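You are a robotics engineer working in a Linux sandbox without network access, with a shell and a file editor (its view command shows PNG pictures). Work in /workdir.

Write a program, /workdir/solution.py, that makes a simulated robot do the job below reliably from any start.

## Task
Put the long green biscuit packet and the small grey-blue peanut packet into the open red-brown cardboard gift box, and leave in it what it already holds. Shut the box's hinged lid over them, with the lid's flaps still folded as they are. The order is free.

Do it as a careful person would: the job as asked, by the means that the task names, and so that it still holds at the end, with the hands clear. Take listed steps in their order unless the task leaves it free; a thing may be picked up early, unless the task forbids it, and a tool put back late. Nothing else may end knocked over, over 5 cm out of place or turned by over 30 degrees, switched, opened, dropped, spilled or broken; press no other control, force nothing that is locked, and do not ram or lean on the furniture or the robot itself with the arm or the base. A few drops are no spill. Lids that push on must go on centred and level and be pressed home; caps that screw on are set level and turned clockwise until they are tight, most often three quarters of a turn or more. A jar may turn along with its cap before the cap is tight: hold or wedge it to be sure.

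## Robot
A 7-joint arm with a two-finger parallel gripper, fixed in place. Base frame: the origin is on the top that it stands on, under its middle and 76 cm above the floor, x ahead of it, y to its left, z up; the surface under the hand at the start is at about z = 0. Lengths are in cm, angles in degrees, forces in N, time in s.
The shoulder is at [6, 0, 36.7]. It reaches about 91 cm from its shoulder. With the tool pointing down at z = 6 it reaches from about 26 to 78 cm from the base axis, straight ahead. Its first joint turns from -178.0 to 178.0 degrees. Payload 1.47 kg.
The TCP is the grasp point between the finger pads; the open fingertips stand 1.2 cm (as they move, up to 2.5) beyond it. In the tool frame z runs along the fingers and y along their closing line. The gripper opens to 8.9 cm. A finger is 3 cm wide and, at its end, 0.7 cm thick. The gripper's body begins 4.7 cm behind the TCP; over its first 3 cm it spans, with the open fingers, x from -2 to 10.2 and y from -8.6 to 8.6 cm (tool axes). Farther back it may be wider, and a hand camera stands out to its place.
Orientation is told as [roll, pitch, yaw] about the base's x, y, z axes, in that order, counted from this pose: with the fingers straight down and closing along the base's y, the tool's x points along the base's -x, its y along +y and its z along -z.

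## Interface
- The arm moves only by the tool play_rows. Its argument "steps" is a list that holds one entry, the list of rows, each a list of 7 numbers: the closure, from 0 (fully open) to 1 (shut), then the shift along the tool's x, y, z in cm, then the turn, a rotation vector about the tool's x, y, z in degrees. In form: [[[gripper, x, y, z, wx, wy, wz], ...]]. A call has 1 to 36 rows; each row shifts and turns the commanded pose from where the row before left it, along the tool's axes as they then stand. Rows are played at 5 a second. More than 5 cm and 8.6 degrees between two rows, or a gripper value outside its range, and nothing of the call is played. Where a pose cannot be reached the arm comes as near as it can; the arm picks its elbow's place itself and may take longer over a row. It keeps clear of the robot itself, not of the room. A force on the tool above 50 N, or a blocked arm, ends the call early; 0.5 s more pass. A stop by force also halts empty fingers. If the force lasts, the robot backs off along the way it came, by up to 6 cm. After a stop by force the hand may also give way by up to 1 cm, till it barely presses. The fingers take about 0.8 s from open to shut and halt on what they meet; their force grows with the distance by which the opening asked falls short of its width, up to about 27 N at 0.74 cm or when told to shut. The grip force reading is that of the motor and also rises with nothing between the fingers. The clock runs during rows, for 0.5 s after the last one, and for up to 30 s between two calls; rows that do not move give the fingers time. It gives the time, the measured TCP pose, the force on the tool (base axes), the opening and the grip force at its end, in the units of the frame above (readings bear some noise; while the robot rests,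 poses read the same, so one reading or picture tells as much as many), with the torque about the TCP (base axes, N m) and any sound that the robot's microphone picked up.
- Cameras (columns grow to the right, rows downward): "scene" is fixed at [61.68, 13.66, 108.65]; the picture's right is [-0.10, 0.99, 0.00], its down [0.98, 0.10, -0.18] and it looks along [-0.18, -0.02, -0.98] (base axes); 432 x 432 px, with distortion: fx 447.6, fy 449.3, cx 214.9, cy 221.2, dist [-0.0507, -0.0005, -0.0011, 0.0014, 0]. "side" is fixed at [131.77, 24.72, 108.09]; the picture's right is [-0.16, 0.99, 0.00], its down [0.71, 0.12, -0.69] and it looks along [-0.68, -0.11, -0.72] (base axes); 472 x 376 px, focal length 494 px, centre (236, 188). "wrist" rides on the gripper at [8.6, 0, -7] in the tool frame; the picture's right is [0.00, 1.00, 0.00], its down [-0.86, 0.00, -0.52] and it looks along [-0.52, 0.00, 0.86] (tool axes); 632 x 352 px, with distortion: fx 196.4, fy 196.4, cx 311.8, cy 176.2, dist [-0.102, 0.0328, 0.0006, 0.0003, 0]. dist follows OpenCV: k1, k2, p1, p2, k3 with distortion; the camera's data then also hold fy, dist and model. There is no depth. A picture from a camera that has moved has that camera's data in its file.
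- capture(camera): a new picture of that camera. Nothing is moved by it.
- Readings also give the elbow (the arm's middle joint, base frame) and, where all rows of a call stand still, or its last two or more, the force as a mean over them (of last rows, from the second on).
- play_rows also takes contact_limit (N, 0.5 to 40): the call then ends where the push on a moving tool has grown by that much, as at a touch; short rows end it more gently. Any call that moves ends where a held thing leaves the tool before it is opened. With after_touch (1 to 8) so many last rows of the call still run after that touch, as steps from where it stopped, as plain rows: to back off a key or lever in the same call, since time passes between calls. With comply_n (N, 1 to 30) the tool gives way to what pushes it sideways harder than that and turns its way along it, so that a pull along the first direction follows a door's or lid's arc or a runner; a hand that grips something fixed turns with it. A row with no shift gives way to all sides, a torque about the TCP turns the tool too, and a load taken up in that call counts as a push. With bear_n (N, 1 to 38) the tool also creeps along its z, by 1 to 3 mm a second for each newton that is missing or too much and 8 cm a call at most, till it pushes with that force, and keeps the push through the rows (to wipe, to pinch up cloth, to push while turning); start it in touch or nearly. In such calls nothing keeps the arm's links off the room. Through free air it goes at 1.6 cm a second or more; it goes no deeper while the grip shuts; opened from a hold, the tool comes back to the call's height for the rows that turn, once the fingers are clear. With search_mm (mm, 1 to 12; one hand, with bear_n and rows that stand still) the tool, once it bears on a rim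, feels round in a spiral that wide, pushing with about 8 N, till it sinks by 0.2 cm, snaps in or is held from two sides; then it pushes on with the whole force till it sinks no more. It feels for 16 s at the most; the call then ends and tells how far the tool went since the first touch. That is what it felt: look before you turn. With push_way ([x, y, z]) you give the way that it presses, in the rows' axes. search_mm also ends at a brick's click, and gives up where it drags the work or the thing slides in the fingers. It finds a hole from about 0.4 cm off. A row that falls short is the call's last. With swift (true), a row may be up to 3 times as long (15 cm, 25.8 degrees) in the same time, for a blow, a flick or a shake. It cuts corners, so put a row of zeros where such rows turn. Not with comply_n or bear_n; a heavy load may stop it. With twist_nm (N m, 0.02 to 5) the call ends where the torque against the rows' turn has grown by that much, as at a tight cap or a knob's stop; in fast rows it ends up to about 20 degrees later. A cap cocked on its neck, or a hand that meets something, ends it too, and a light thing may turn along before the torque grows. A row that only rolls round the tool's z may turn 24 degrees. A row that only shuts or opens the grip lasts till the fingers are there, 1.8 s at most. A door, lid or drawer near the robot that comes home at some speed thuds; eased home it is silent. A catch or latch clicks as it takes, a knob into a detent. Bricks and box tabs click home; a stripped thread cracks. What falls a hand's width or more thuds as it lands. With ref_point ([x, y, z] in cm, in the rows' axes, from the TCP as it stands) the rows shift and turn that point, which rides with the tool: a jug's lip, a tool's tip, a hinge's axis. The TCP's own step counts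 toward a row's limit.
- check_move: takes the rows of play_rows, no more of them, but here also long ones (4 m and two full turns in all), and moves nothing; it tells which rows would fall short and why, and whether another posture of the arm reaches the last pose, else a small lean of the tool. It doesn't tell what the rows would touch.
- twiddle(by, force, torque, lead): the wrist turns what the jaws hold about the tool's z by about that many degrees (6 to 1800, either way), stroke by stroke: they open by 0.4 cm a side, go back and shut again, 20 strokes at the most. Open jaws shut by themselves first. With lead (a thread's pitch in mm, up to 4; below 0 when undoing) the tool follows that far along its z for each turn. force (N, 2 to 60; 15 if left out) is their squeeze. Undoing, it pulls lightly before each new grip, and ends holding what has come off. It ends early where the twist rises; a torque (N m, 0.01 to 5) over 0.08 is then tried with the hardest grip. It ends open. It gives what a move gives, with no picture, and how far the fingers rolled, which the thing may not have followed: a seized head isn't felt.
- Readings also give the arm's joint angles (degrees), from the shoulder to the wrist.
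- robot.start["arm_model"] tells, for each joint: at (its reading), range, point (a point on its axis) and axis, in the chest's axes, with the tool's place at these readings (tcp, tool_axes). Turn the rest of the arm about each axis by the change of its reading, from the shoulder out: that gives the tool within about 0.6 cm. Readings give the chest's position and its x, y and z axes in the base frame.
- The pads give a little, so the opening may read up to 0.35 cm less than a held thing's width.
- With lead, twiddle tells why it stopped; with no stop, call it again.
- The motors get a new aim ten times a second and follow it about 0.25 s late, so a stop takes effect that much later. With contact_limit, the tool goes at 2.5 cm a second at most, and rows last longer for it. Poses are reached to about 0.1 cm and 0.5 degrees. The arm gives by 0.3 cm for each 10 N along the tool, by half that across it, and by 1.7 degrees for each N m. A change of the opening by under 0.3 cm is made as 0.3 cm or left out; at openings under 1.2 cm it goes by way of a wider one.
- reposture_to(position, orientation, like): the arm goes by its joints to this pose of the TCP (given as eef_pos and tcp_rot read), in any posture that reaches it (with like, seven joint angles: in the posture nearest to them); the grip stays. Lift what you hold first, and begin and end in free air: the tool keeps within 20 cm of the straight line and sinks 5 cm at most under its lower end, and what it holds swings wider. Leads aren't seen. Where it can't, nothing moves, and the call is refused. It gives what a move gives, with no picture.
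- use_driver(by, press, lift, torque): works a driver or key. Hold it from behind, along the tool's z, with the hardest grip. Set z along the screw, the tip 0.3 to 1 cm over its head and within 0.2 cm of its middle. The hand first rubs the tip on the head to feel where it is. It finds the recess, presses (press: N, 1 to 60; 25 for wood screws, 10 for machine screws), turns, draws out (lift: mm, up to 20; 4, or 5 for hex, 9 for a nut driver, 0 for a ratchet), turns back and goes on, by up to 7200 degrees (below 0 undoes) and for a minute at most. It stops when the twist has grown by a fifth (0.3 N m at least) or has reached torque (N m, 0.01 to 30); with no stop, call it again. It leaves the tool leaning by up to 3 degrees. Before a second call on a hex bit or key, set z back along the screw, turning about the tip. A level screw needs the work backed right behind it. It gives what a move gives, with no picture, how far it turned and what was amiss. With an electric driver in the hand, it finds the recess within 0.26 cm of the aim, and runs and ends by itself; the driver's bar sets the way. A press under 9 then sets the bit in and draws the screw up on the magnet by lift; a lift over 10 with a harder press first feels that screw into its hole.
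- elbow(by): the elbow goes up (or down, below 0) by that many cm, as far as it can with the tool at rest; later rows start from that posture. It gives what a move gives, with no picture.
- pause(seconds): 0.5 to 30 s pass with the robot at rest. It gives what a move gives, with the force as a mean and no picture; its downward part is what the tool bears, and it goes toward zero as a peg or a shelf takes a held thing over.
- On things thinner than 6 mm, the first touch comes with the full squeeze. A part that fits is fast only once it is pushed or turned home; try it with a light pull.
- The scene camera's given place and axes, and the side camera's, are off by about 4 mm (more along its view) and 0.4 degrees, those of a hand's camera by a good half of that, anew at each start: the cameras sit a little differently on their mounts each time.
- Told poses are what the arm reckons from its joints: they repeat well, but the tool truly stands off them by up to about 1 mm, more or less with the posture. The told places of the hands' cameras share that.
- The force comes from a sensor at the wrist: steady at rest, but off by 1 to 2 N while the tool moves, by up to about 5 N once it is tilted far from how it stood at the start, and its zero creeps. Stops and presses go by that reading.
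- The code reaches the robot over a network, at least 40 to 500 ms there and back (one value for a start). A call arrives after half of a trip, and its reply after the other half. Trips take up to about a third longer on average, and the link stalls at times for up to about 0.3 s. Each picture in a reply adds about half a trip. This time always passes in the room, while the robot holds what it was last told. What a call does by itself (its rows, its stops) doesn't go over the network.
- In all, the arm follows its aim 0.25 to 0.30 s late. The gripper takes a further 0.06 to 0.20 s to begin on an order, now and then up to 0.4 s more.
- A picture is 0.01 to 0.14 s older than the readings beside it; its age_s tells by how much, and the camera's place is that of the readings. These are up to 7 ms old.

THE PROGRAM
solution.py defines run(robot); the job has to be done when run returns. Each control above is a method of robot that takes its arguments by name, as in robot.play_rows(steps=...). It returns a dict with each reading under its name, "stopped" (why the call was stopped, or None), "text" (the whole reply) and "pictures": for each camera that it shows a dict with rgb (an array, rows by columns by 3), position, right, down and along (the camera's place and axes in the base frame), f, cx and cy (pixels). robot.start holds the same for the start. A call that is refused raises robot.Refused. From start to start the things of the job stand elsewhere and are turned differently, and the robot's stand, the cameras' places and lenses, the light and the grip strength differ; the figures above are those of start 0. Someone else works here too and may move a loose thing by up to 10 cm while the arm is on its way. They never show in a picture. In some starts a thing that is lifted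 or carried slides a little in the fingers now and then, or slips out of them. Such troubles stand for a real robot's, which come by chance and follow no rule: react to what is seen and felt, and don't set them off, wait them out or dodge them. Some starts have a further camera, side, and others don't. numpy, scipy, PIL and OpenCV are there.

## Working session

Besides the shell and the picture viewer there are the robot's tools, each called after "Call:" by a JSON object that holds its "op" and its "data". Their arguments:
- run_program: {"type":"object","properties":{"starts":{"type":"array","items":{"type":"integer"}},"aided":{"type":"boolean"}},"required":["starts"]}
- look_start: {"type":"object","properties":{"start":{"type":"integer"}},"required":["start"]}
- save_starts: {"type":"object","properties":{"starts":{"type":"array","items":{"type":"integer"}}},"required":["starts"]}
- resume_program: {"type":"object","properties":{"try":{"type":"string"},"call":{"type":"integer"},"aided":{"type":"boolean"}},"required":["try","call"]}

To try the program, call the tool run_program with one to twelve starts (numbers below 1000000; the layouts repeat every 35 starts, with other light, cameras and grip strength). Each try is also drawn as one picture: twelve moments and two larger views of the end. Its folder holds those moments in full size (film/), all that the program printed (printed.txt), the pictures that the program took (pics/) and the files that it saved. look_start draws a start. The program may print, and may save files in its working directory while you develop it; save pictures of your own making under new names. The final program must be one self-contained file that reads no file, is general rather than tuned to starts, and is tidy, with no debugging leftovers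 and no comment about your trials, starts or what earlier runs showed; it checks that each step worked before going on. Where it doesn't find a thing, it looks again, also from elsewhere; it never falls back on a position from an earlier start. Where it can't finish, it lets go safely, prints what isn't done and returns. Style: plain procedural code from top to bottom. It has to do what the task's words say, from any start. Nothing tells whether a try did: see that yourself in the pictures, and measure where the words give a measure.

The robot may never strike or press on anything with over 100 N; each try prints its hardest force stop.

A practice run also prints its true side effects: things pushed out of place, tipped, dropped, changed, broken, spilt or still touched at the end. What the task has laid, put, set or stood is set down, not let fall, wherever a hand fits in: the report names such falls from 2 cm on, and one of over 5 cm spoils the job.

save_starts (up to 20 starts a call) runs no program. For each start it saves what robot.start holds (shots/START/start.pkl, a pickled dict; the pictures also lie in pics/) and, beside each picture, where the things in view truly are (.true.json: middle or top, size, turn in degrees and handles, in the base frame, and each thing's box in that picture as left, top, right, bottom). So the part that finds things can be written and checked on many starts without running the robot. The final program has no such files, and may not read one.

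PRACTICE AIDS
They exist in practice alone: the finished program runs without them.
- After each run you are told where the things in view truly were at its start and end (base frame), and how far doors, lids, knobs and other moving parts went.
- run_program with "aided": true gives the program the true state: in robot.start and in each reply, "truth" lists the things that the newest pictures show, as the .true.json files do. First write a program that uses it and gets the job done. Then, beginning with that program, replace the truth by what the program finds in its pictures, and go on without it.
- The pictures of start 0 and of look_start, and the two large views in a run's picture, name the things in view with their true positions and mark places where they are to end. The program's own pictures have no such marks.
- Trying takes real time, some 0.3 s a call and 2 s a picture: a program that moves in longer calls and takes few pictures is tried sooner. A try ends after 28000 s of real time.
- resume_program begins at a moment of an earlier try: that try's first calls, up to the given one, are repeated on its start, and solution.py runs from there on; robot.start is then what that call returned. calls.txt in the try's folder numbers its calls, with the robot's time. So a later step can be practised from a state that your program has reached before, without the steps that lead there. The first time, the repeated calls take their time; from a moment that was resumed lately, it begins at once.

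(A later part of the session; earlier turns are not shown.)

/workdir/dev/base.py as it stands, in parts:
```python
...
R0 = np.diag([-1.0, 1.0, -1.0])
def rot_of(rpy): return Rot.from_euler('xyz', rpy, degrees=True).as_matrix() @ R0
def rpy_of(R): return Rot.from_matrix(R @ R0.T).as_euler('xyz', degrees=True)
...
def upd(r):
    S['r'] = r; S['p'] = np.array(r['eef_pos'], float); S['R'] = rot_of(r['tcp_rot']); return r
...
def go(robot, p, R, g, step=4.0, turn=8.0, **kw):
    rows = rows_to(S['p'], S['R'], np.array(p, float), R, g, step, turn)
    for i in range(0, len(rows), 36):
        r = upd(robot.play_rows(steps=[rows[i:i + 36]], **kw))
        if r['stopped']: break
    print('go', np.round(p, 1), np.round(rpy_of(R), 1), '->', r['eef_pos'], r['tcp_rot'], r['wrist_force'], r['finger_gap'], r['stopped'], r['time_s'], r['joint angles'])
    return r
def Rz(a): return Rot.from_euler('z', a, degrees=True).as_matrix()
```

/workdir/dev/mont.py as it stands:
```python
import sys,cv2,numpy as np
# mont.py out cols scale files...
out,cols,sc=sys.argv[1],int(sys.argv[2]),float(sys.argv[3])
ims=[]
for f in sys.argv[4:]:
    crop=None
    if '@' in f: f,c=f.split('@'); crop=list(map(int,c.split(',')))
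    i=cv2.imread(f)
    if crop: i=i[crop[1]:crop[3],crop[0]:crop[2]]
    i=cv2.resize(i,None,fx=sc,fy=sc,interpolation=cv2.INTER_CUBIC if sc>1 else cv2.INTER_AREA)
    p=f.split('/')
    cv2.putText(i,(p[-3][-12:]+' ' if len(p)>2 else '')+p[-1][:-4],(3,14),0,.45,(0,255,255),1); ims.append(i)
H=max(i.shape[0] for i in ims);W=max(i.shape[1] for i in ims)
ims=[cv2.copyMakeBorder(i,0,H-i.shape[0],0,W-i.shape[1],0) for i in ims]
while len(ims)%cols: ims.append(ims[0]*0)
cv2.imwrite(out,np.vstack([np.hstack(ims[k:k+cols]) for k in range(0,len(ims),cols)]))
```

View /workdir/pics/a.png

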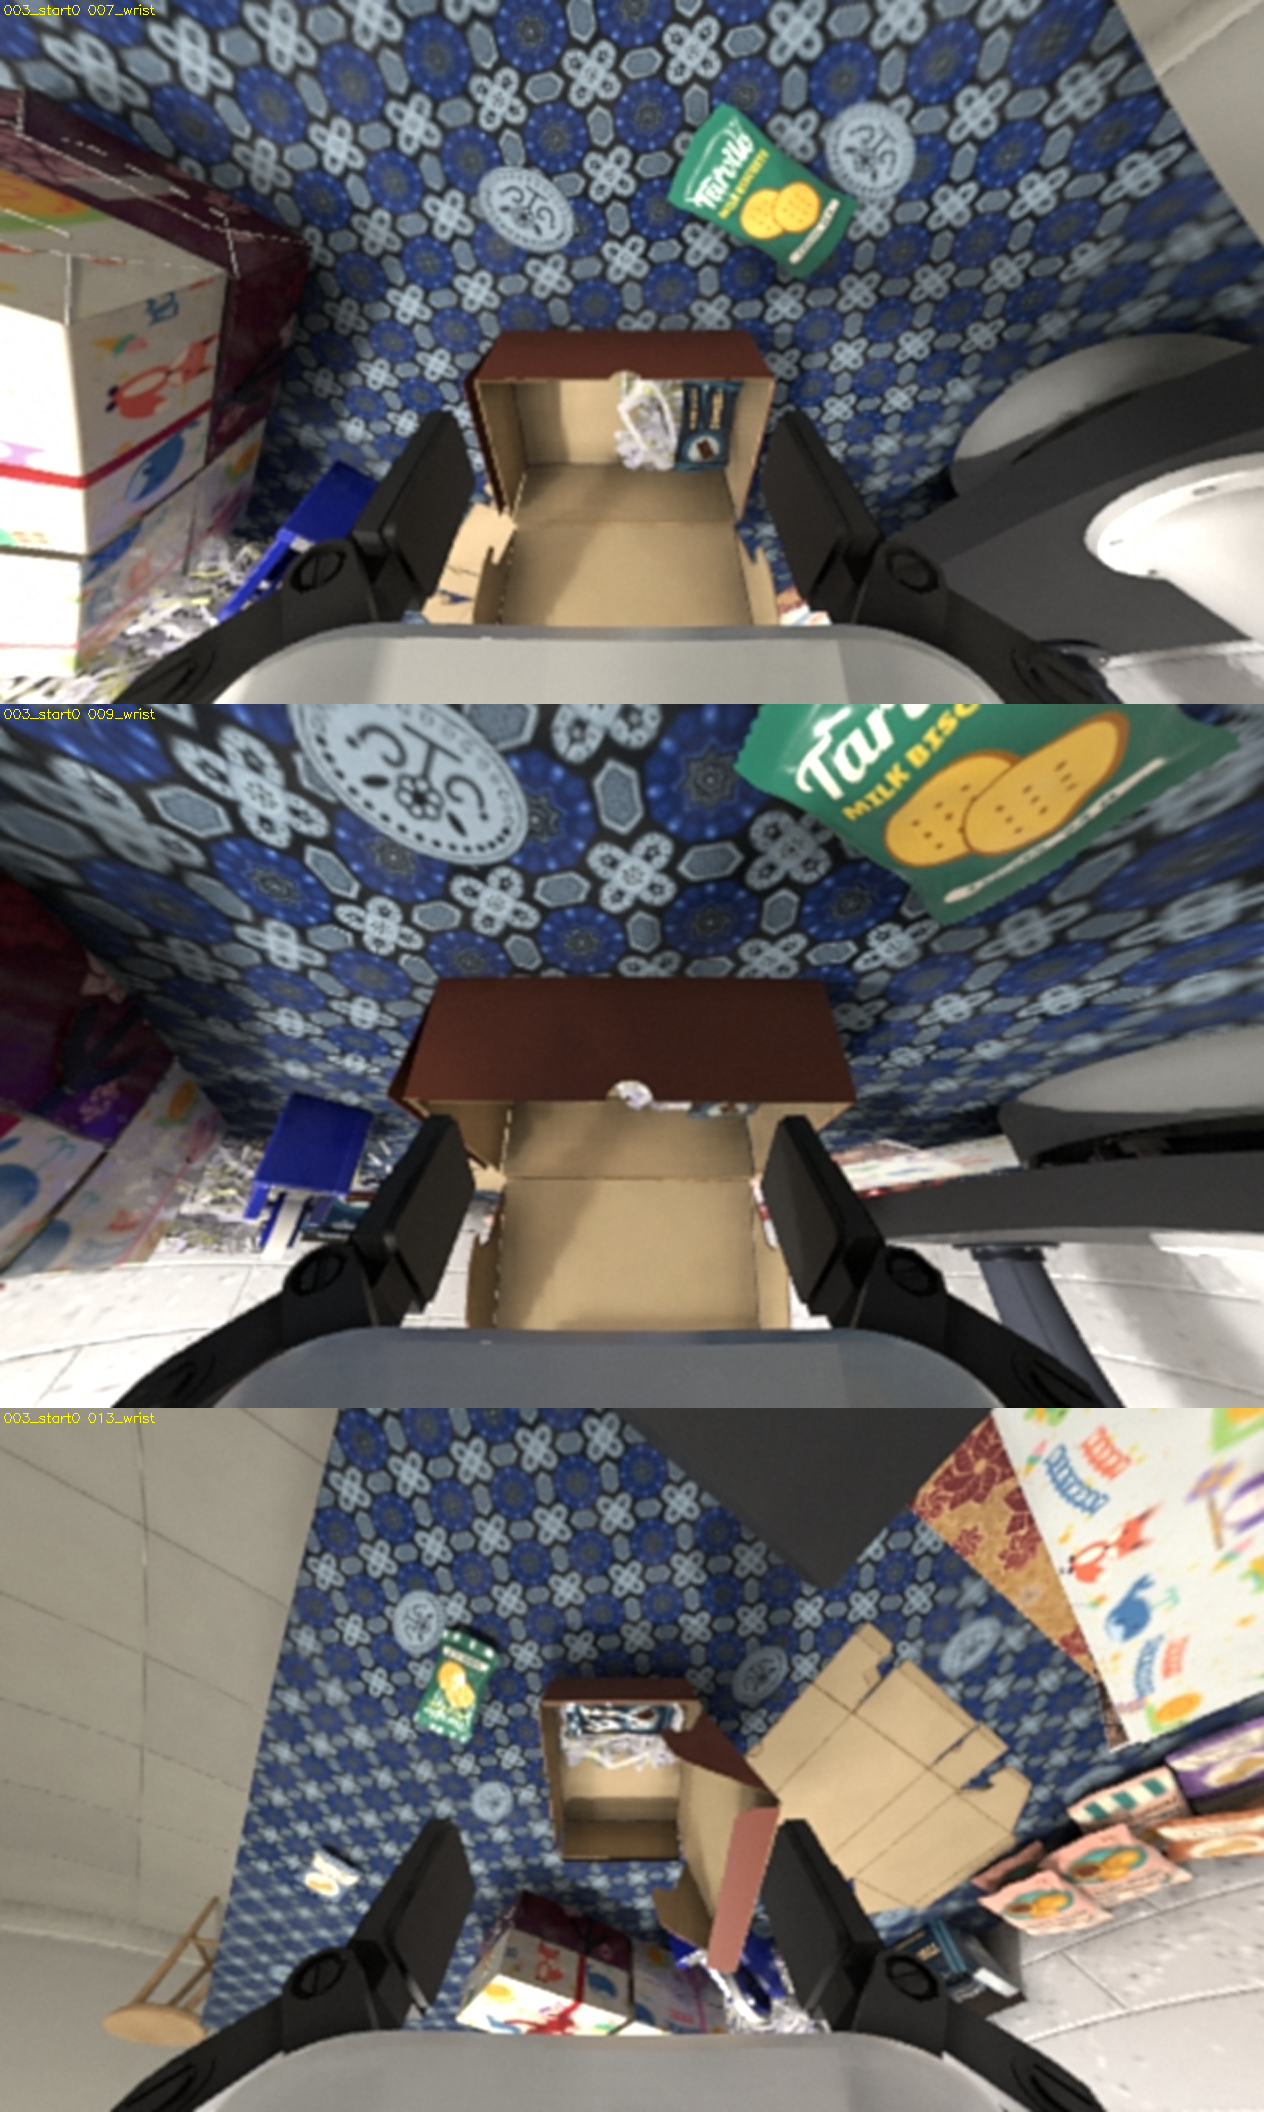

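View /workdir/pics/b.png

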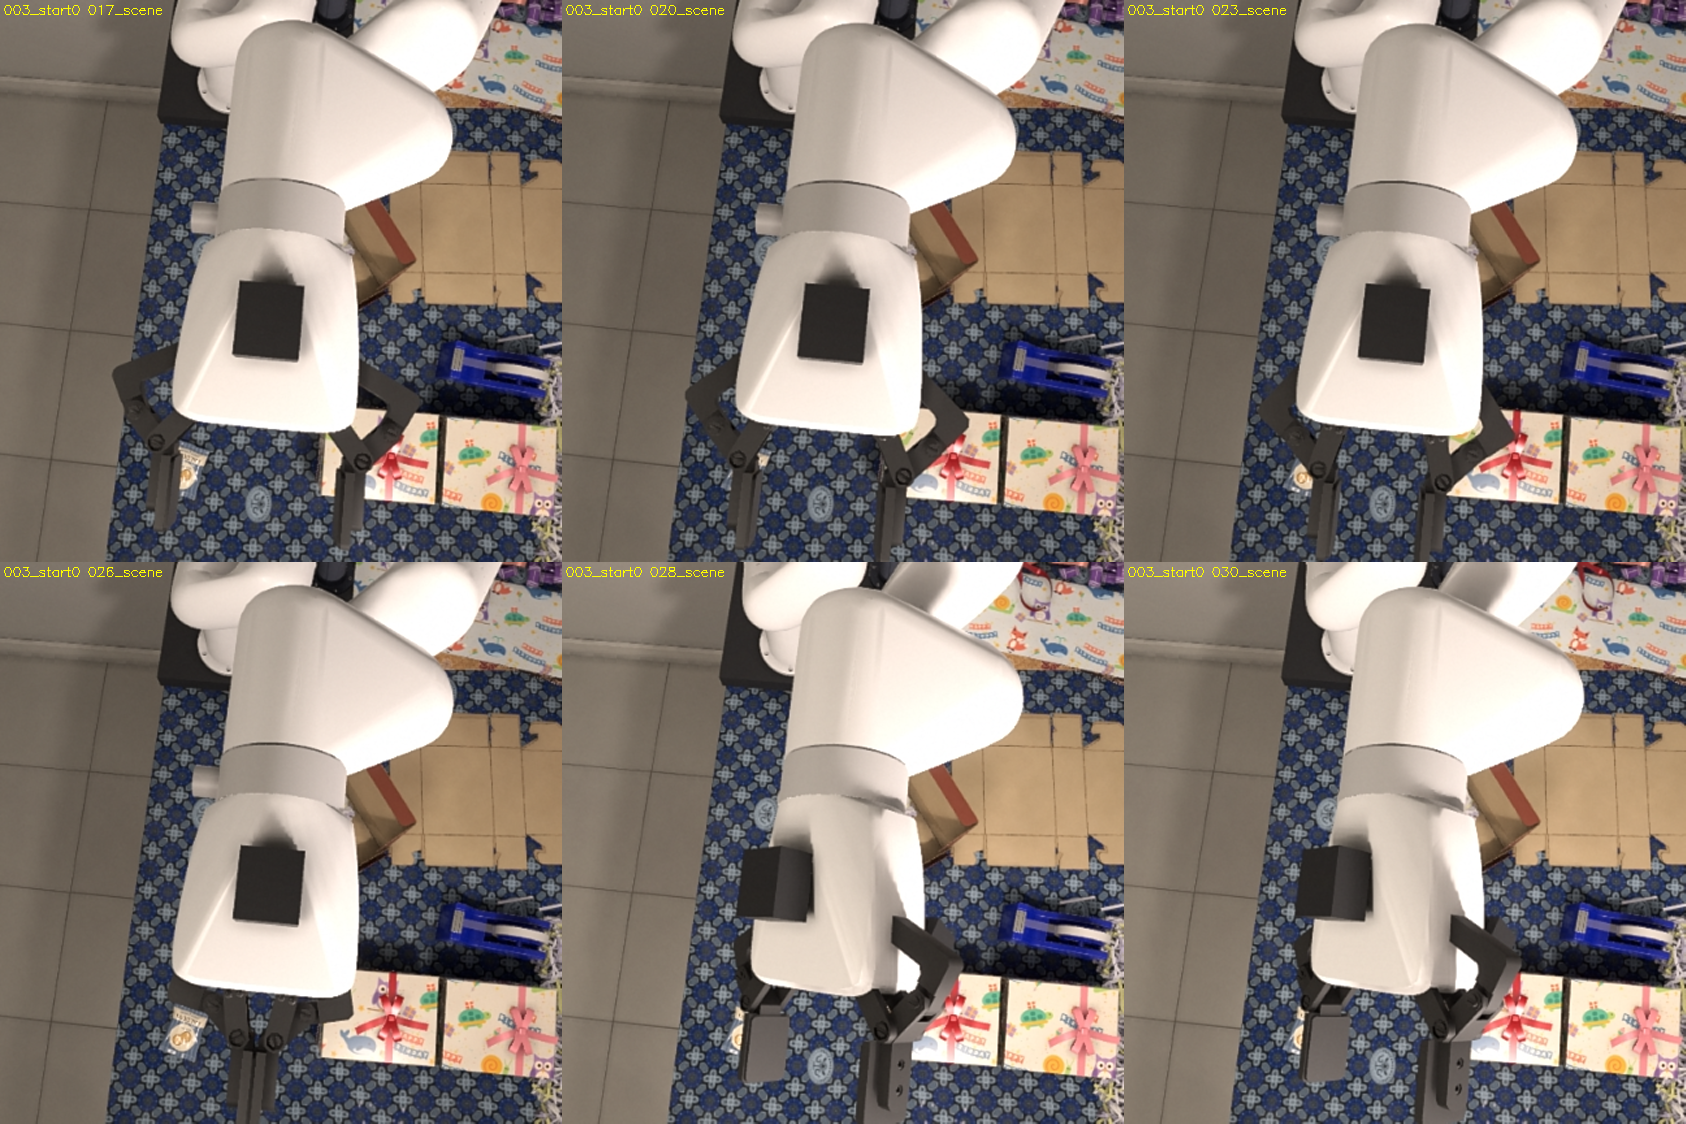

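```bash
cd /workdir
cat > dev/e2.py <<'E'
def rep(robot, p, R, like=None):
    kw = dict(like=like) if like is not None else {}
    try:
        r = upd(robot.reposture_to(position=list(map(float, p)), orientation=list(map(float, rpy_of(R))), **kw))
        print('rep', r['eef_pos'], r['tcp_rot'], r['joint angles'], r['time_s'], r['stopped'])
    except robot.Refused as e:
        print('refused', e)
def run(robot):
    upd(robot.start)
    c = robot.start['pictures']['scene']
    # hand broadside, square to the scene camera
    z = c['down']; y = c['along']; x = np.cross(y, z)
    R = Rot.from_matrix(np.column_stack([x, y, z])).as_matrix()
    p = c['position'] + 42 * c['along'] + 12 * c['down']
    rep(robot, p, R); robot.capture(camera='scene')
    rep(robot, p, R @ Rz(180)); robot.capture(camera='scene')
    rep(robot, p, R @ Rz(90)); robot.capture(camera='scene')
    go(robot, p, R @ Rz(90), 0.33);  go(robot, p, R @ Rz(90), 0.33); robot.capture(camera='scene')
    rep(robot, p, R @ Rz(-90)); robot.capture(camera='scene')
    rep(robot, [45, 0, 35], R0, [0, -10, 0, 70, 0, 80, 0])
    go(robot, [45, 0, 30], R0, 0)
    go(robot, [44, 3, 8], rot_of([0, 0, 6]), 0); robot.capture(camera='wrist')
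    go(robot, [44, 3, 14], rot_of([0, 25, 6]), 0); robot.capture(camera='wrist')
    go(robot, [60, -1.6, 25], rot_of([0, 0, -12]), 0)
    go(robot, [76, -1.6, 8], rot_of([0, 0, -12]), 0); robot.capture(camera='wrist')
    go(robot, [74, -1.6, 4], rot_of([0, 0, -12]), 0); robot.capture(camera='wrist')
    go(robot, [50, 0, 30], R0, 0)
    B = np.array([37.4, 21.3, 0]); Rb = Rz(35)
    go(robot, B + Rb @ [0, -10, 30], rot_of([0, 0, 125]), 0)
    go(robot, B + Rb @ [0, -4, 16], rot_of([0, -35, 125]), 0); robot.capture(camera='wrist')
    go(robot, B + Rb @ [0, -1, 12], rot_of([0, 0, 125]), 0); robot.capture(camera='wrist')
    go(robot, B + Rb @ [0, -4, 30], rot_of([0, 0, 125]), 0)
    go(robot, B + Rb @ [-13, 2, 30], rot_of([0, -20, 35]), 0)
    go(robot, B + Rb @ [-15, 2, 18], rot_of([0, -45, 35]), 0); robot.capture(camera='wrist')
    go(robot, B + Rb @ [-13, 2, 30], rot_of([0, -20, 35]), 0)
E
cat dev/base.py dev/e2.py > solution.py
```

```text
(no output)
```

Call:
{"op": "run_program", "data": {"starts": [0]}}

```text
start 0: the program ran to its end; ended at 52 s after 33 calls; force stops 0; side effects: none; picture: runs/004_start0/film.png
truly, at the start (base frame, cm): biscuit packet middle [39.6, 3.0, 1.0], turned -84.0 degrees; gift box middle [37.4, 21.3, 3.2], turned 35.0 degrees; peanut packet middle [76.1, -1.6, 1.0], turned -102.0 degrees; box lid middle [32.4, 27.7, 13.0], turned to -10.0 degrees (shut 90.0, open -90.0); box tuck flap middle [32.5, 27.6, 19.7], turned to 102.0 degrees (shut 90.0, open 0.0); box left lid wing middle [26.5, 21.0, 13.0], turned to 88.0 degrees (shut 90.0, open 0.0)
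truly, at the end (base frame, cm): biscuit packet middle [39.6, 3.0, 1.0], turned -84.0 degrees; gift box middle [37.4, 21.3, 3.2], turned 35.0 degrees; peanut packet middle [76.1, -1.6, 1.0], turned -102.0 degrees; box lid middle [32.4, 27.7, 13.0], turned to -10.0 degrees (shut 90.0, open -90.0); box tuck flap middle [32.5, 27.6, 19.7], turned to 102.0 degrees (shut 90.0, open 0.0); box left lid wing middle [26.5, 21.0, 13.0], turned to 88.0 degrees (shut 90.0, open 0.0); box right lid wing middle [40.7, 31.1, 13.0], turned to 88.0 degrees (shut 90.0, open 0.0); wafer bar middle [32.0, 17.4, 2.5], turned 35.0 degrees; handful of shredded paper middle [33.8, 18.8, 0.9], turned 35.0 degrees; lower blank front wall middle [26.0, 35.2, 0.1], turned to 0.0 degrees (shut 90.0, open 0.0); upper blank front wall middle [27.4, 35.4, 0.2], turned to 0.0 degrees (shut 90.0, open 0.0); upper blank left front tab middle [15.8, 34.2, 0.2], turned to 0.0 degrees (shut 90.0, open 0.0); lower blank left front tab middle [14.3, 34.4, 0.1], turned to 0.0 degrees (shut 90.0, open 0.0); upper blank right front tab middle [39.1, 35.9, 0.2], turned to -0.0 degrees (shut 90.0, open 0.0); flat box blank middle [26.7, 45.3, 0.2], turned 4.0 degrees; upper blank left wall middle [14.8, 44.4, 0.2], turned to 0.0 degrees (shut 90.0, open 0.0)
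truly, parts that move: box lid turns from 90 (shut) to -90 (open) degrees: -10 at the start, -10 to -10 on the way, -10 at the end; box tuck flap turns from 90 (shut) to 0 (open) degrees: 102 at the start, 102 to 102 on the way, 102 at the end; box left lid wing turns from 90 (shut) to 0 (open) degrees: 88 at the start, 88 to 88 on the way, 88 at the end; box right lid wing turns from 90 (shut) to 0 (open) degrees: 88 at the start, 88 to 88 on the way, 88 at the end; upper blank right front tab turns from 90 (shut) to 0 (open) degrees: -0 at the start, -0 to -0 on the way, -0 at the end; upper blank front wall turns from 90 (shut) to 0 (open) degrees: 0 at the start, 0 to 0 on the way, 0 at the end; upper blank left front tab turns from 90 (shut) to 0 (open) degrees: 0 at the start, 0 to 0 on the way, 0 at the end; lower blank right wall turns from 90 (shut) to 0 (open) degrees: 0 at the start, 0 to 0 on the way, 0 at the end
8   5.8] -> [66.05, 14.12, 65.22] [0.0, -80.2, 5.8] [-0.2, 0.2, -0.2] 6.0 None 13.8 [49.8, -9.3, -38.6, 106.3, -88.2, 6.7, -96.6]
rep [66.04, 14.06, 65.18] [-1.3, 80.0, -175.3] [28.6, -7.6, -20.2, 106.7, -83.4, 3.1, 81.5] 18.5 None
rep [45.02, 0.02, 34.94] [0.1, 0.0, -0.1] [-99.8, -75.9, 59.4, 123.4, 60.4, 106.3, 128.7] 22.5 None
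go [45  0 30] [0. 0. 0.] -> [44.97, -0.08, 29.99] [0.2, 0.0, -0.1] [0.3, 0.5, 0.1] 8.88 None 23.6 [-98.0, -79.4, 64.6, 129.1, 65.4, 102.3, 127.9]
go [44  3  8] [0. 0. 6.] -> [43.92, 2.86, 7.94] [-0.1, 0.3, 6.1] [0.4, 0.3, -0.1] 8.88 None 25.6 [-89.3, -90.9, 96.7, 139.5, 95.4, 86.4, 124.9]
go [44  3 14] [-0. 25.  6.] -> [44.06, 3.06, 14.09] [-0.2, 24.6, 5.8] [0.3, 0.3, -0.2] 8.88 None 27.3 [-105.1, -86.2, 89.3, 117.1, 67.5, 105.0, 129.6]
go [60.  -1.6 25. ] [  0.   0. -12.] -> [60.04, -1.58, 25.02] [0.1, 0.3, -11.9] [0.0, 0.6, 0.3] 8.88 None 29.2 [-121.6, -79.8, 79.0, 100.8, 77.6, 99.1, 147.6]
go [76.  -1.6  8. ] [  0.   0. -12.] -> [76.03, -1.37, 8.03] [-0.4, 0.1, -11.7] [0.2, 0.6, -0.2] 8.88 None 31.1 [-154.3, -92.4, 93.6, 48.6, 89.0, 85.8, 168.8]
go [74.  -1.6  4. ] [  0.   0. -12.] -> [74.01, -1.8, 3.97] [0.2, -0.4, -12.4] [0.0, 0.2, 0.2] 8.88 None 32.4 [-148.4, -95.1, 96.3, 59.2, 91.5, 81.6, 164.3]
go [50  0 30] [0. 0. 0.] -> [50.0, -0.1, 30.0] [0.0, -0.2, 0.4] [0.1, 0.4, 0.3] 8.88 None 35.3 [-105.3, -78.1, 68.4, 119.6, 68.6, 102.1, 130.1]
go [43.1 13.1 30. ] [  0.   0. 125.] -> [43.21, 13.09, 30.07] [0.1, -0.3, 125.2] [0.0, -0.1, 0.3] 8.88 None 39.2 [-74.4, -68.6, 67.6, 128.9, 59.6, 93.0, 26.5]
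go [39.7 18.  16. ] [  0. -35. 125.] -> [39.66, 18.17, 15.96] [0.1, -35.0, 124.6] [0.1, -0.1, -0.3] 8.88 None 41.0 [-93.7, -56.0, 96.3, 131.3, 76.5, 97.6, 16.1]
go [38.  20.5 12. ] [  0.   0. 125.] -> [38.05, 20.37, 12.0] [0.1, 0.1, 125.0] [0.1, 0.4, 0.0] 8.88 None 43.2 [-63.1, -56.0, 98.8, 141.3, 72.9, 58.8, 38.1]
go [39.7 18.  30. ] [  0.   0. 125.] -> [39.61, 18.01, 30.04] [0.0, 0.1, 125.2] [0.2, 0.3, 0.0] 8.88 None 45.7 [-38.2, -32.0, 59.5, 135.6, 30.0, 65.2, 58.2]
go [25.6 15.5 30. ] [ -0. -20.  35.] -> [25.7, 15.53, 29.95] [0.0, -19.9, 34.8] [-0.1, -0.1, -0.1] 8.88 None 49.4 [0.9, -80.7, 34.6, 171.1, 44.1, 70.7, 149.3]
go [24.  14.3 18. ] [  0. -45.  35.] -> [25.46, 15.39, 28.75] [0.2, -22.7, 34.8] [0.2, -0.3, 0.1] 8.88 None 50.3 [4.5, -85.2, 35.8, 175.5, 46.9, 69.0, 150.1]
go [25.6 15.5 30. ] [ -0. -20.  35.] -> [25.69, 15.49, 30.0] [-0.1, -19.9, 34.9] [-0.1, 0.0, 0.0] 8.88 None 51.4 [1.0, -80.9, 34.5, 171.1, 43.9, 70.8, 149.2]
```

```bash
cd /workdir && head -8 runs/004_start0/printed.txt; P=runs/004_start0/pics; python3 dev/mont.py pics/a.png 2 1.4 $(ls $P/*_wrist.png | tail -n +2);  python3 dev/mont.py pics/b.png 3 1.3 $(ls $P/*_scene.png | tail -n +2)
cat > dev/kin.py <<'E'
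import pickle,numpy as np
from scipy.spatial.transform import Rotation as Rot
d=pickle.load(open('/workdir/shots/0/start.pkl','rb'));M=d['arm_model']
def fk(q):
    R=np.eye(3);t=np.zeros(3);P=[];A=[]
    for i in range(7):
        a=np.array(M['axis'][i]);a=a/np.linalg.norm(a);p=np.array(M['point'][i])
        P.append(R@p+t);A.append(R@a)
        Ri=Rot.from_rotvec(a*np.radians(q[i]-M['at'][i])).as_matrix()
        t=R@(p-Ri@p)+t;R=R@Ri
    return R@np.array(M['tcp'])+t+[0,0,36.7],R@np.array(M['tool_axes']).T,np.array(P)+[0,0,36.7],np.array(A)
if __name__=='__main__':
    np.set_printoptions(precision=2,suppress=True)
    for q in [[0]*7,[0,-10,0,70,0,80,0],[-99.8, -75.9, 59.4, 123.4, 60.4, 106.3, 128.7]]:
        for x in fk(q): print(x)
E
python3 dev/kin.py
```

```text
rep [66.03, 14.11, 65.2] [-79.9, -0.2, 95.8] [-17.4, 0.6, 46.0, 93.8, 105.0, -23.4, -12.4] 3.7 None
rep [66.03, 14.06, 65.19] [79.9, 0.1, -84.2] [29.0, -7.6, -20.4, 106.7, -83.2, 3.4, -8.9] 8.5 None
rep [66.03, 14.12, 65.25] [0.0, -79.7, 5.7] [50.2, -9.4, -38.9, 106.5, -85.6, 6.9, -99.2] 11.3 None
go [66.  14.1 65.2] [ -0.  -79.8   5.8] -> [66.04, 14.03, 65.12] [0.1, -79.7, 5.7] [0.1, 0.2, -0.4] 6.0 None 13.0 [50.0, -9.4, -38.9, 106.6, -86.0, 6.7, -98.8]
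go [66.  14.1 65.2] [ -0.  -79.8   5.8] -> [66.05, 14.12, 65.22] [0.0, -80.2, 5.8] [-0.2, 0.2, -0.2] 6.0 None 13.8 [49.8, -9.3, -38.6, 106.3, -88.2, 6.7, -96.6]
rep [66.04, 14.06, 65.18] [-1.3, 80.0, -175.3] [28.6, -7.6, -20.2, 106.7, -83.4, 3.1, 81.5] 18.5 None
rep [45.02, 0.02, 34.94] [0.1, 0.0, -0.1] [-99.8, -75.9, 59.4, 123.4, 60.4, 106.3, 128.7] 22.5 None
go [45  0 30] [0. 0. 0.] -> [44.97, -0.08, 29.99] [0.2, 0.0, -0.1] [0.3, 0.5, 0.1] 8.88 None 23.6 [-98.0, -79.4, 64.6, 129.1, 65.4, 102.3, 127.9]
[ -4.1    0.   124.93]
[[-1.  0.  0.]
 [-0. -1. -0.]
 [ 0. -0.  1.]]
[[  6.     0.    36.7 ]
 [  6.     0.    36.7 ]
 [  6.01   0.    66.  ]
 [ 11.25   0.01  66.01]
 [  3.51   0.   100.26]
 [  3.51   0.   100.26]
 [ -4.09   0.   109.95]]
[[ 0.  0.  1.]
 [ 0.  1.  0.]
 [ 0. -0.  1.]
 [ 0.  1.  0.]
 [ 0. -0.  1.]
 [-0.  1.  0.]
 [ 0. -0.  1.]]
[53.57  0.   76.29]
[[ 0.77 -0.    0.64]
 [-0.   -1.    0.  ]
 [ 0.64 -0.   -0.77]]
[[ 6.    0.   36.7 ]
 [ 6.    0.   36.7 ]
 [ 0.92  0.   65.56]
 [ 6.09  0.01 66.47]
 [31.88  0.   90.3 ]
 [31.88  0.   90.3 ]
 [43.94  0.   87.76]]
[[ 0.    0.    1.  ]
 [ 0.    1.    0.  ]
 [-0.17 -0.    0.98]
 [ 0.    1.    0.  ]
 [ 0.87 -0.    0.5 ]
 [-0.    1.    0.  ]
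 [ 0.64  0.   -0.77]]
[45.03  0.06 34.94]
[[-1.  0. -0.]
 [ 0.  1.  0.]
 [ 0.  0. -1.]]
[[ 6.    0.   36.7 ]
 [ 6.    0.   36.7 ]
 [10.84 28.   43.85]
 [15.18 26.6  46.43]
 [40.31  5.93 59.64]
 [40.31  5.93 59.64]
 [45.05  0.01 49.92]]
[[ 0.    0.    1.  ]
 [ 0.99 -0.17  0.  ]
 [ 0.17  0.96  0.24]
 [ 0.54  0.12 -0.83]
 [ 0.6  -0.75  0.28]
 [ 0.78  0.62  0.  ]
 [-0.    0.   -1.  ]]
```

View /workdir/pics/a.png

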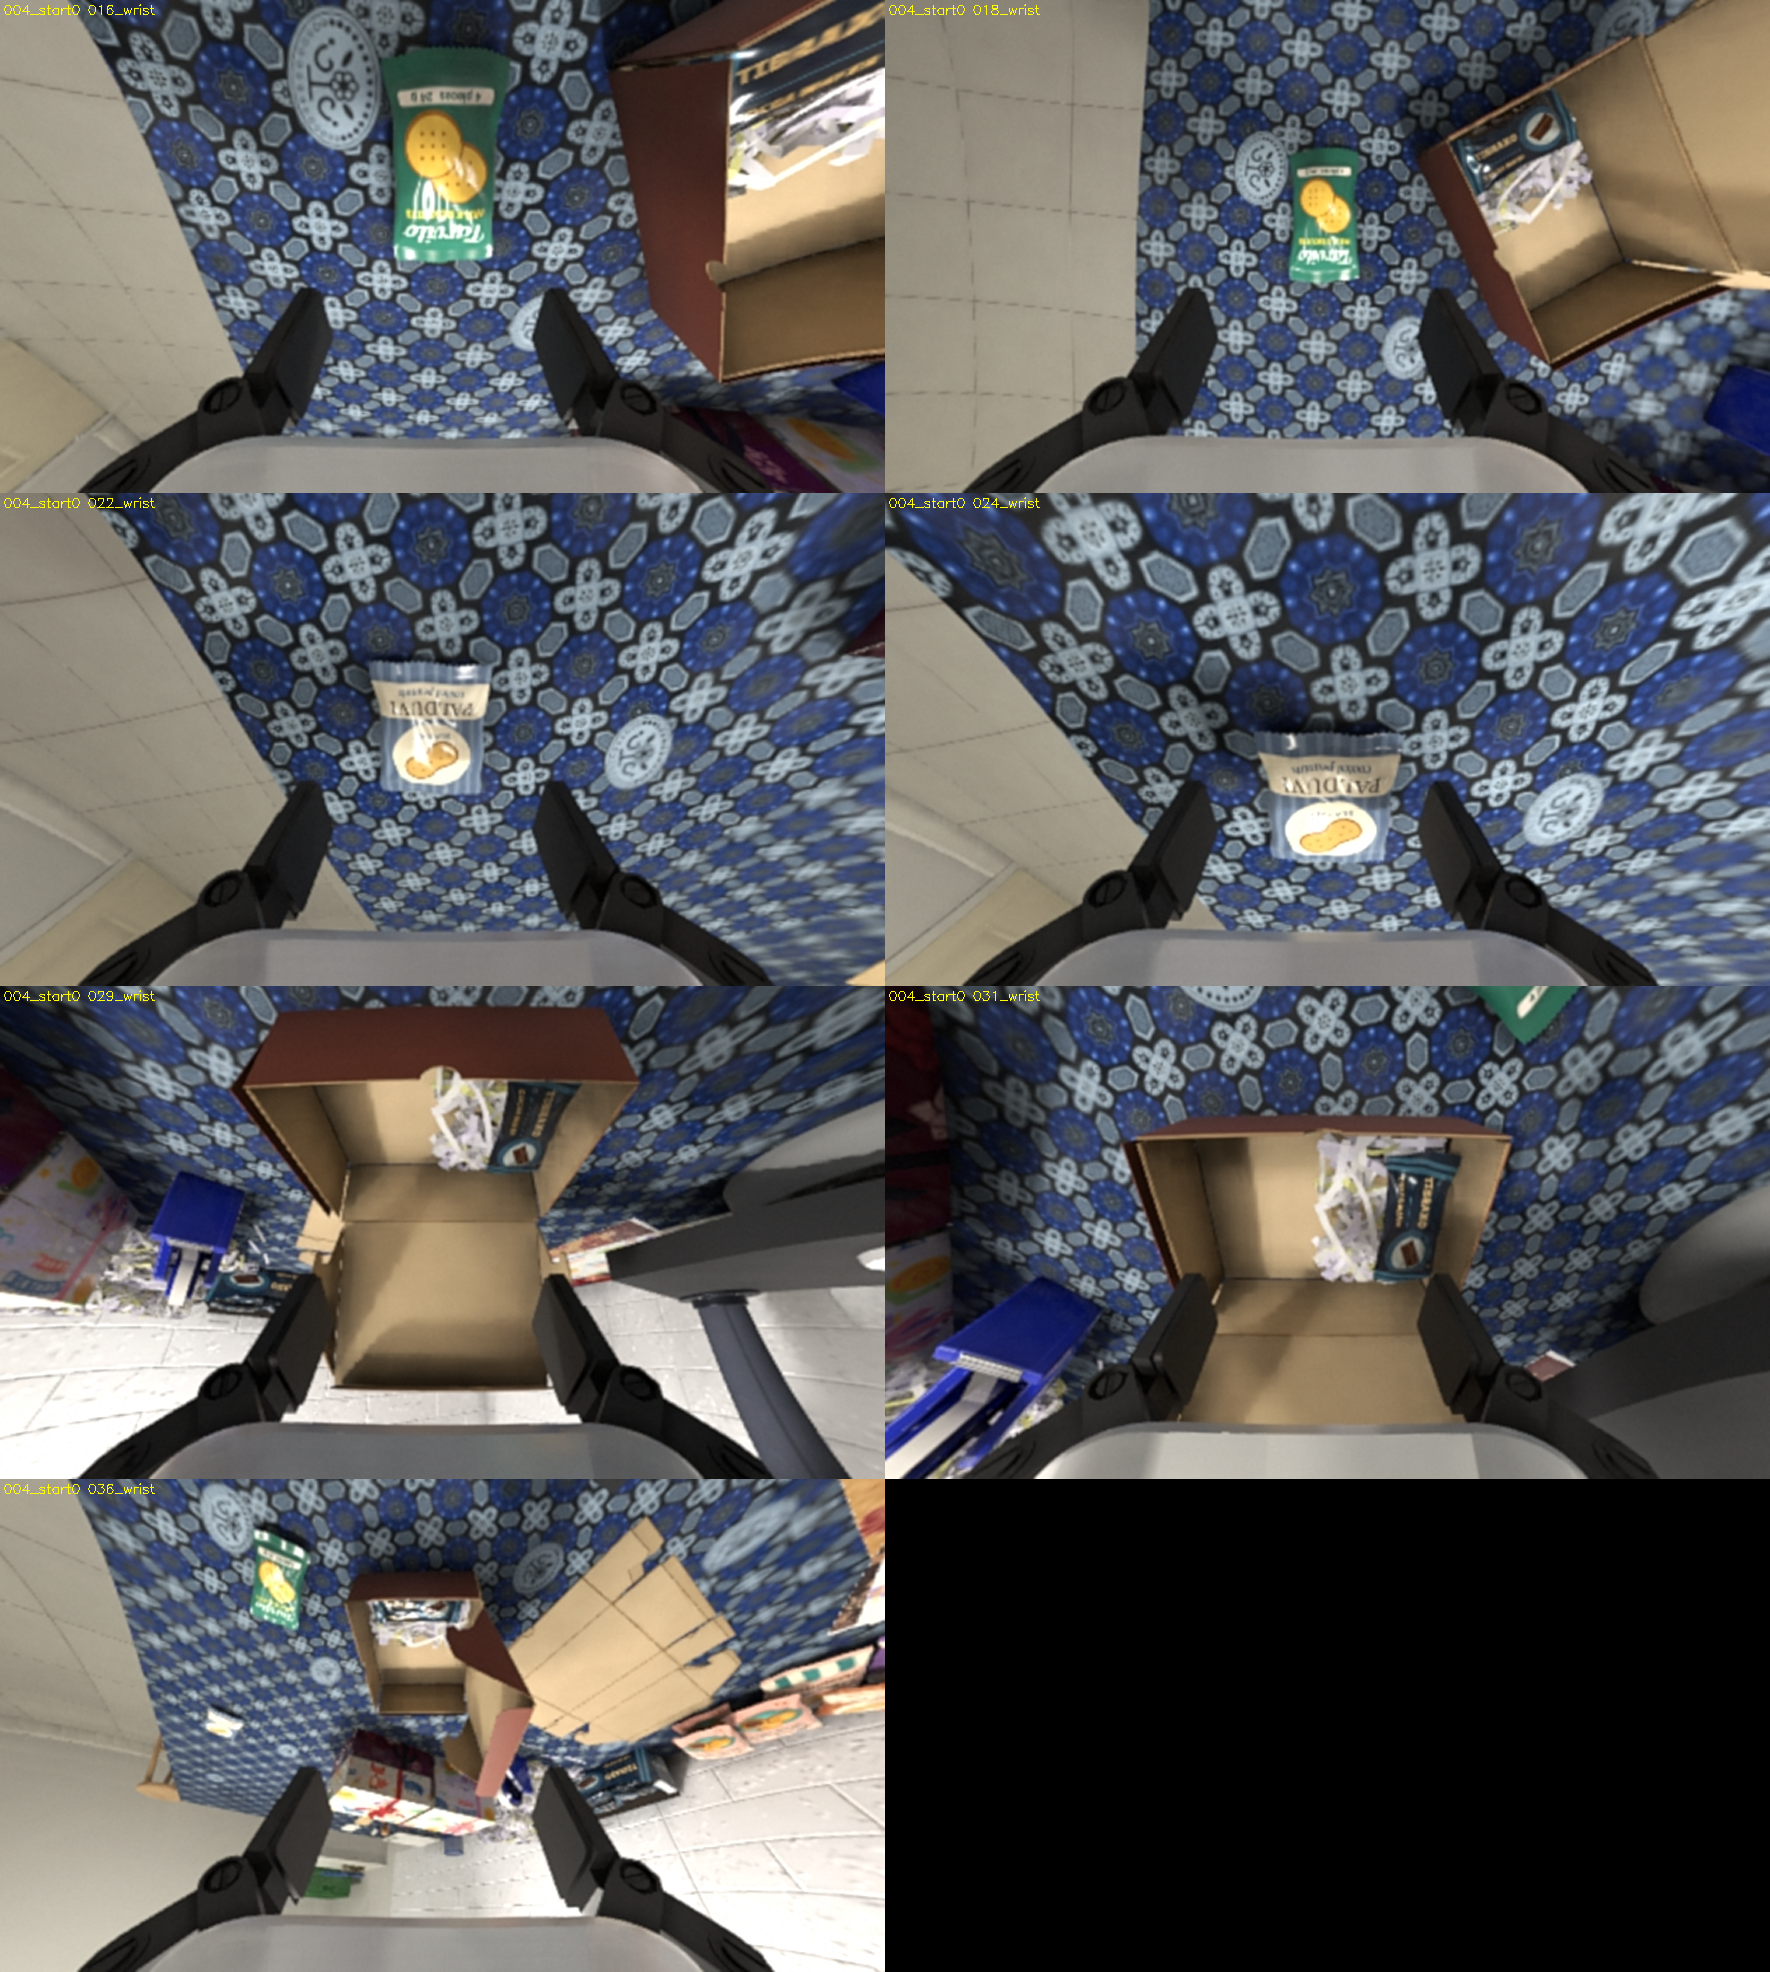

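View /workdir/pics/b.png

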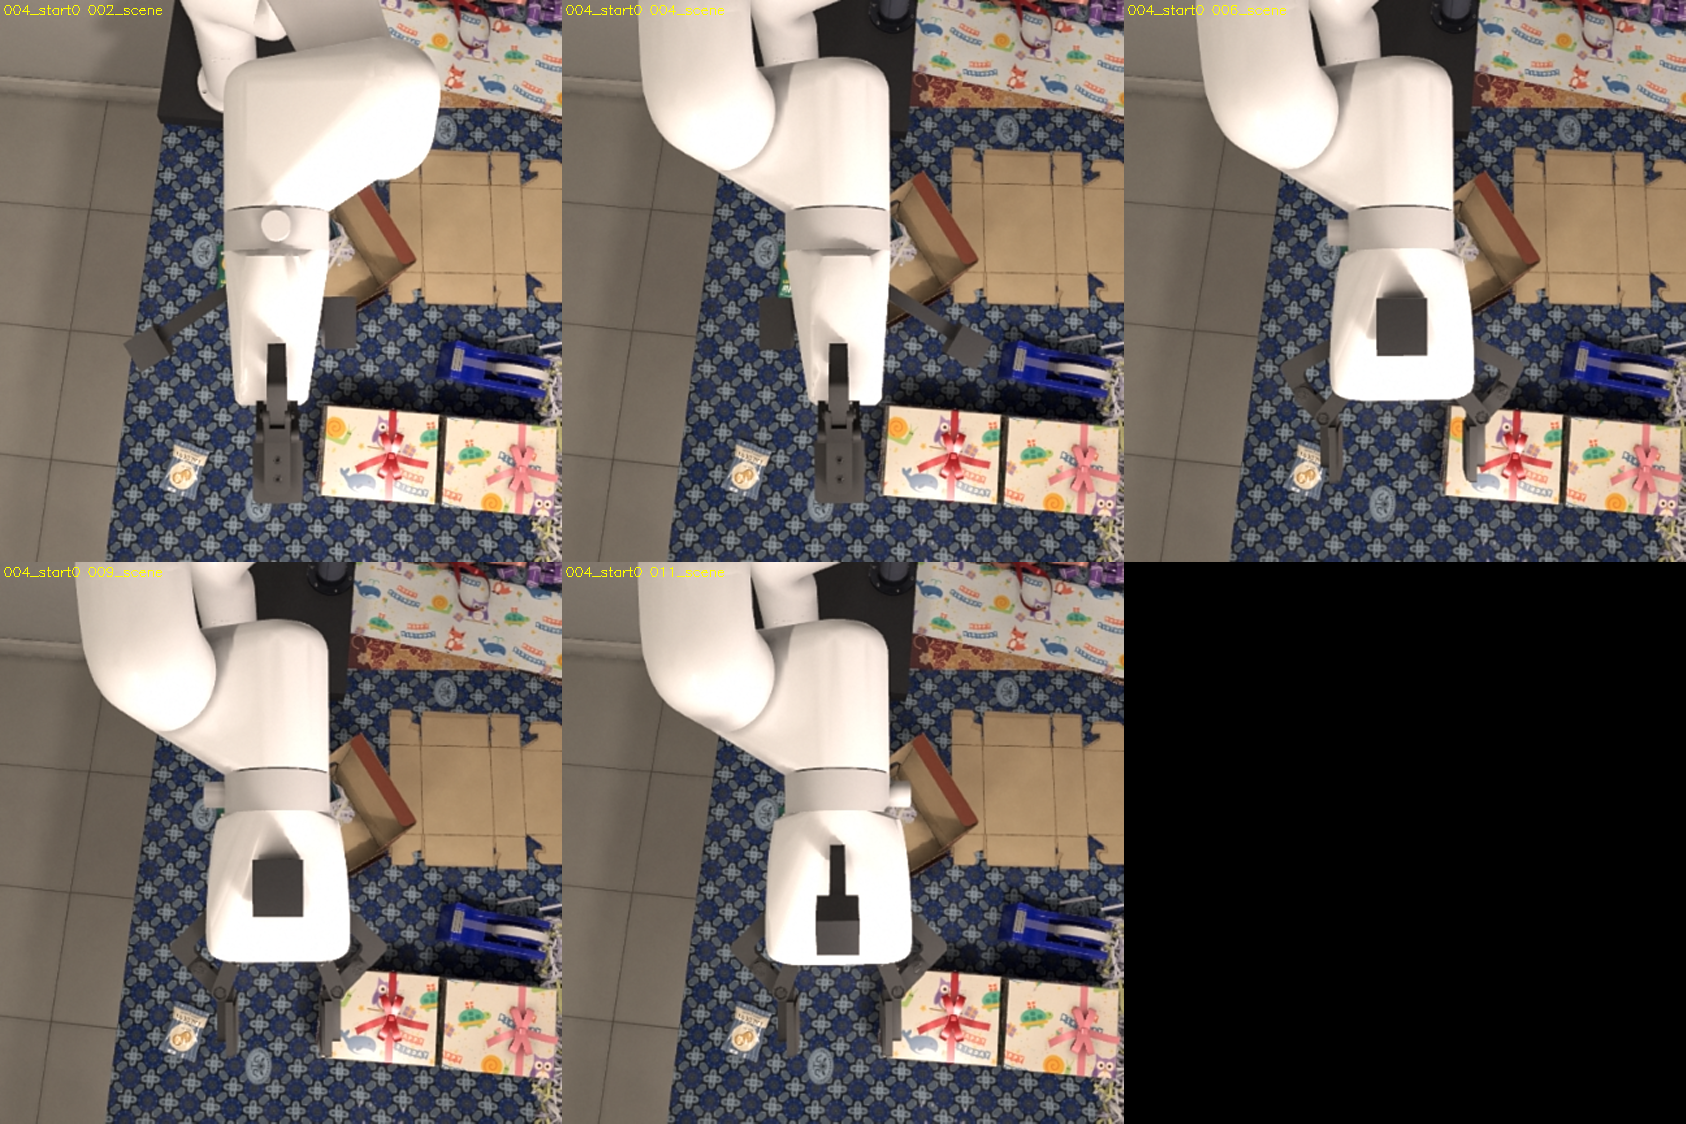

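```bash
cd /workdir && cat > dev/cam.py <<'E'
import numpy as np,cv2,json,pickle
def load(path):
    c=json.load(open(path[:-4]+'.json'))
    for k in ('position','right','down','along','dist'):
        if k in c: c[k]=np.array(c[k],float)
    c['rgb']=cv2.imread(path)[:,:,::-1].copy(); return c
def project(c,P):
    d=np.asarray(P,float)-c['position']; z=d@c['along']; x=d@c['right']/z; y=d@c['down']/z
    k1,k2,p1,p2,k3=c.get('dist',np.zeros(5)); r=x*x+y*y; s=1+r*(k1+r*(k2+r*k3))
    return np.stack([c['cx']+c['f']*(x*s+2*p1*x*y+p2*(r+2*x*x)),c['cy']+c.get('fy',c['f'])*(y*s+p1*(r+2*y*y)+2*p2*x*y)],-1)
def ortho(c,O,U,V,nu,nv,res):
    u,v=np.meshgrid(np.arange(nu)*res,np.arange(nv)*res)
    uv=project(c,np.array(O)+u[...,None]*np.array(U)+v[...,None]*np.array(V)).astype('f4')
    return cv2.remap(c['rgb'],uv[...,0],uv[...,1],cv2.INTER_CUBIC)
def grid(im,u0,v0,res,step,su=1,sv=1):
    im=np.ascontiguousarray(im[:,:,::-1]); o=im.copy()
    for k in range(-100,100,step):
        x=int(round((k-u0)*su/res)); y=int(round((k-v0)*sv/res))
        cv2.line(o,(x,0),(x,im.shape[0]),(0,255,255),1); cv2.line(o,(0,y),(im.shape[1],y),(0,255,255),1)
    im=cv2.addWeighted(im,.75,o,.25,0)
    for k in range(-100,100,step):
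        x=int(round((k-u0)*su/res)); y=int(round((k-v0)*sv/res))
        cv2.putText(im,str(k),(x,10),0,.35,(0,0,255),1); cv2.putText(im,str(k),(0,y),0,.35,(0,0,255),1)
    return im
E
python3 - <<'E'
import sys; sys.path.insert(0,'dev')
from cam import *
ims=[]
for s in (18,22,34):
    c=load(f'shots/{s}/pics/000_scene.png')
    ims.append(grid(ortho(c,[-25,25,10],[1,0,0],[0,-1,0],400,400,.125),-25,25,.125,5,1,-1))
row1=np.hstack(ims); ims=[]
Rb=np.array([[.819,-.574,0],[.574,.819,0],[0,0,1]]);B=np.array([37.4,21.3,0])+Rb@[-.4,0,0]
c=load('runs/003_start0/pics/013_wrist.png')
ims.append(grid(ortho(c,B+Rb@[-8.75,-8,21],Rb[:,1],[0,0,-1],400,440,.05),-8,21,.05,2,1,-1))
c=load('runs/004_start0/pics/036_wrist.png')
ims.append(grid(ortho(c,B+Rb@[-8.75,-8,21],Rb[:,1],[0,0,-1],400,440,.05),-8,21,.05,2,1,-1))
ims.append(grid(ortho(c,B+Rb@[8.75,-8,21],Rb[:,1],[0,0,-1],400,440,.05),-8,21,.05,2,1,-1))
row2=np.hstack(ims); ims=[]
c=load('runs/004_start0/pics/031_wrist.png')
ims.append(grid(ortho(c,B+Rb@[-12,9,6.3],Rb[:,0],-Rb[:,1],600,450,.04),-12,9,.04,1,1,-1))
c=load('runs/004_start0/pics/029_wrist.png')
ims.append(grid(ortho(c,B+Rb@[-12,9,6.3],Rb[:,0],-Rb[:,1],600,450,.04),-12,9,.04,1,1,-1))
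cv2.imwrite('pics/a.png',np.vstack([row1,row2,np.hstack(ims)]))
E
```

```text
(no output)
```

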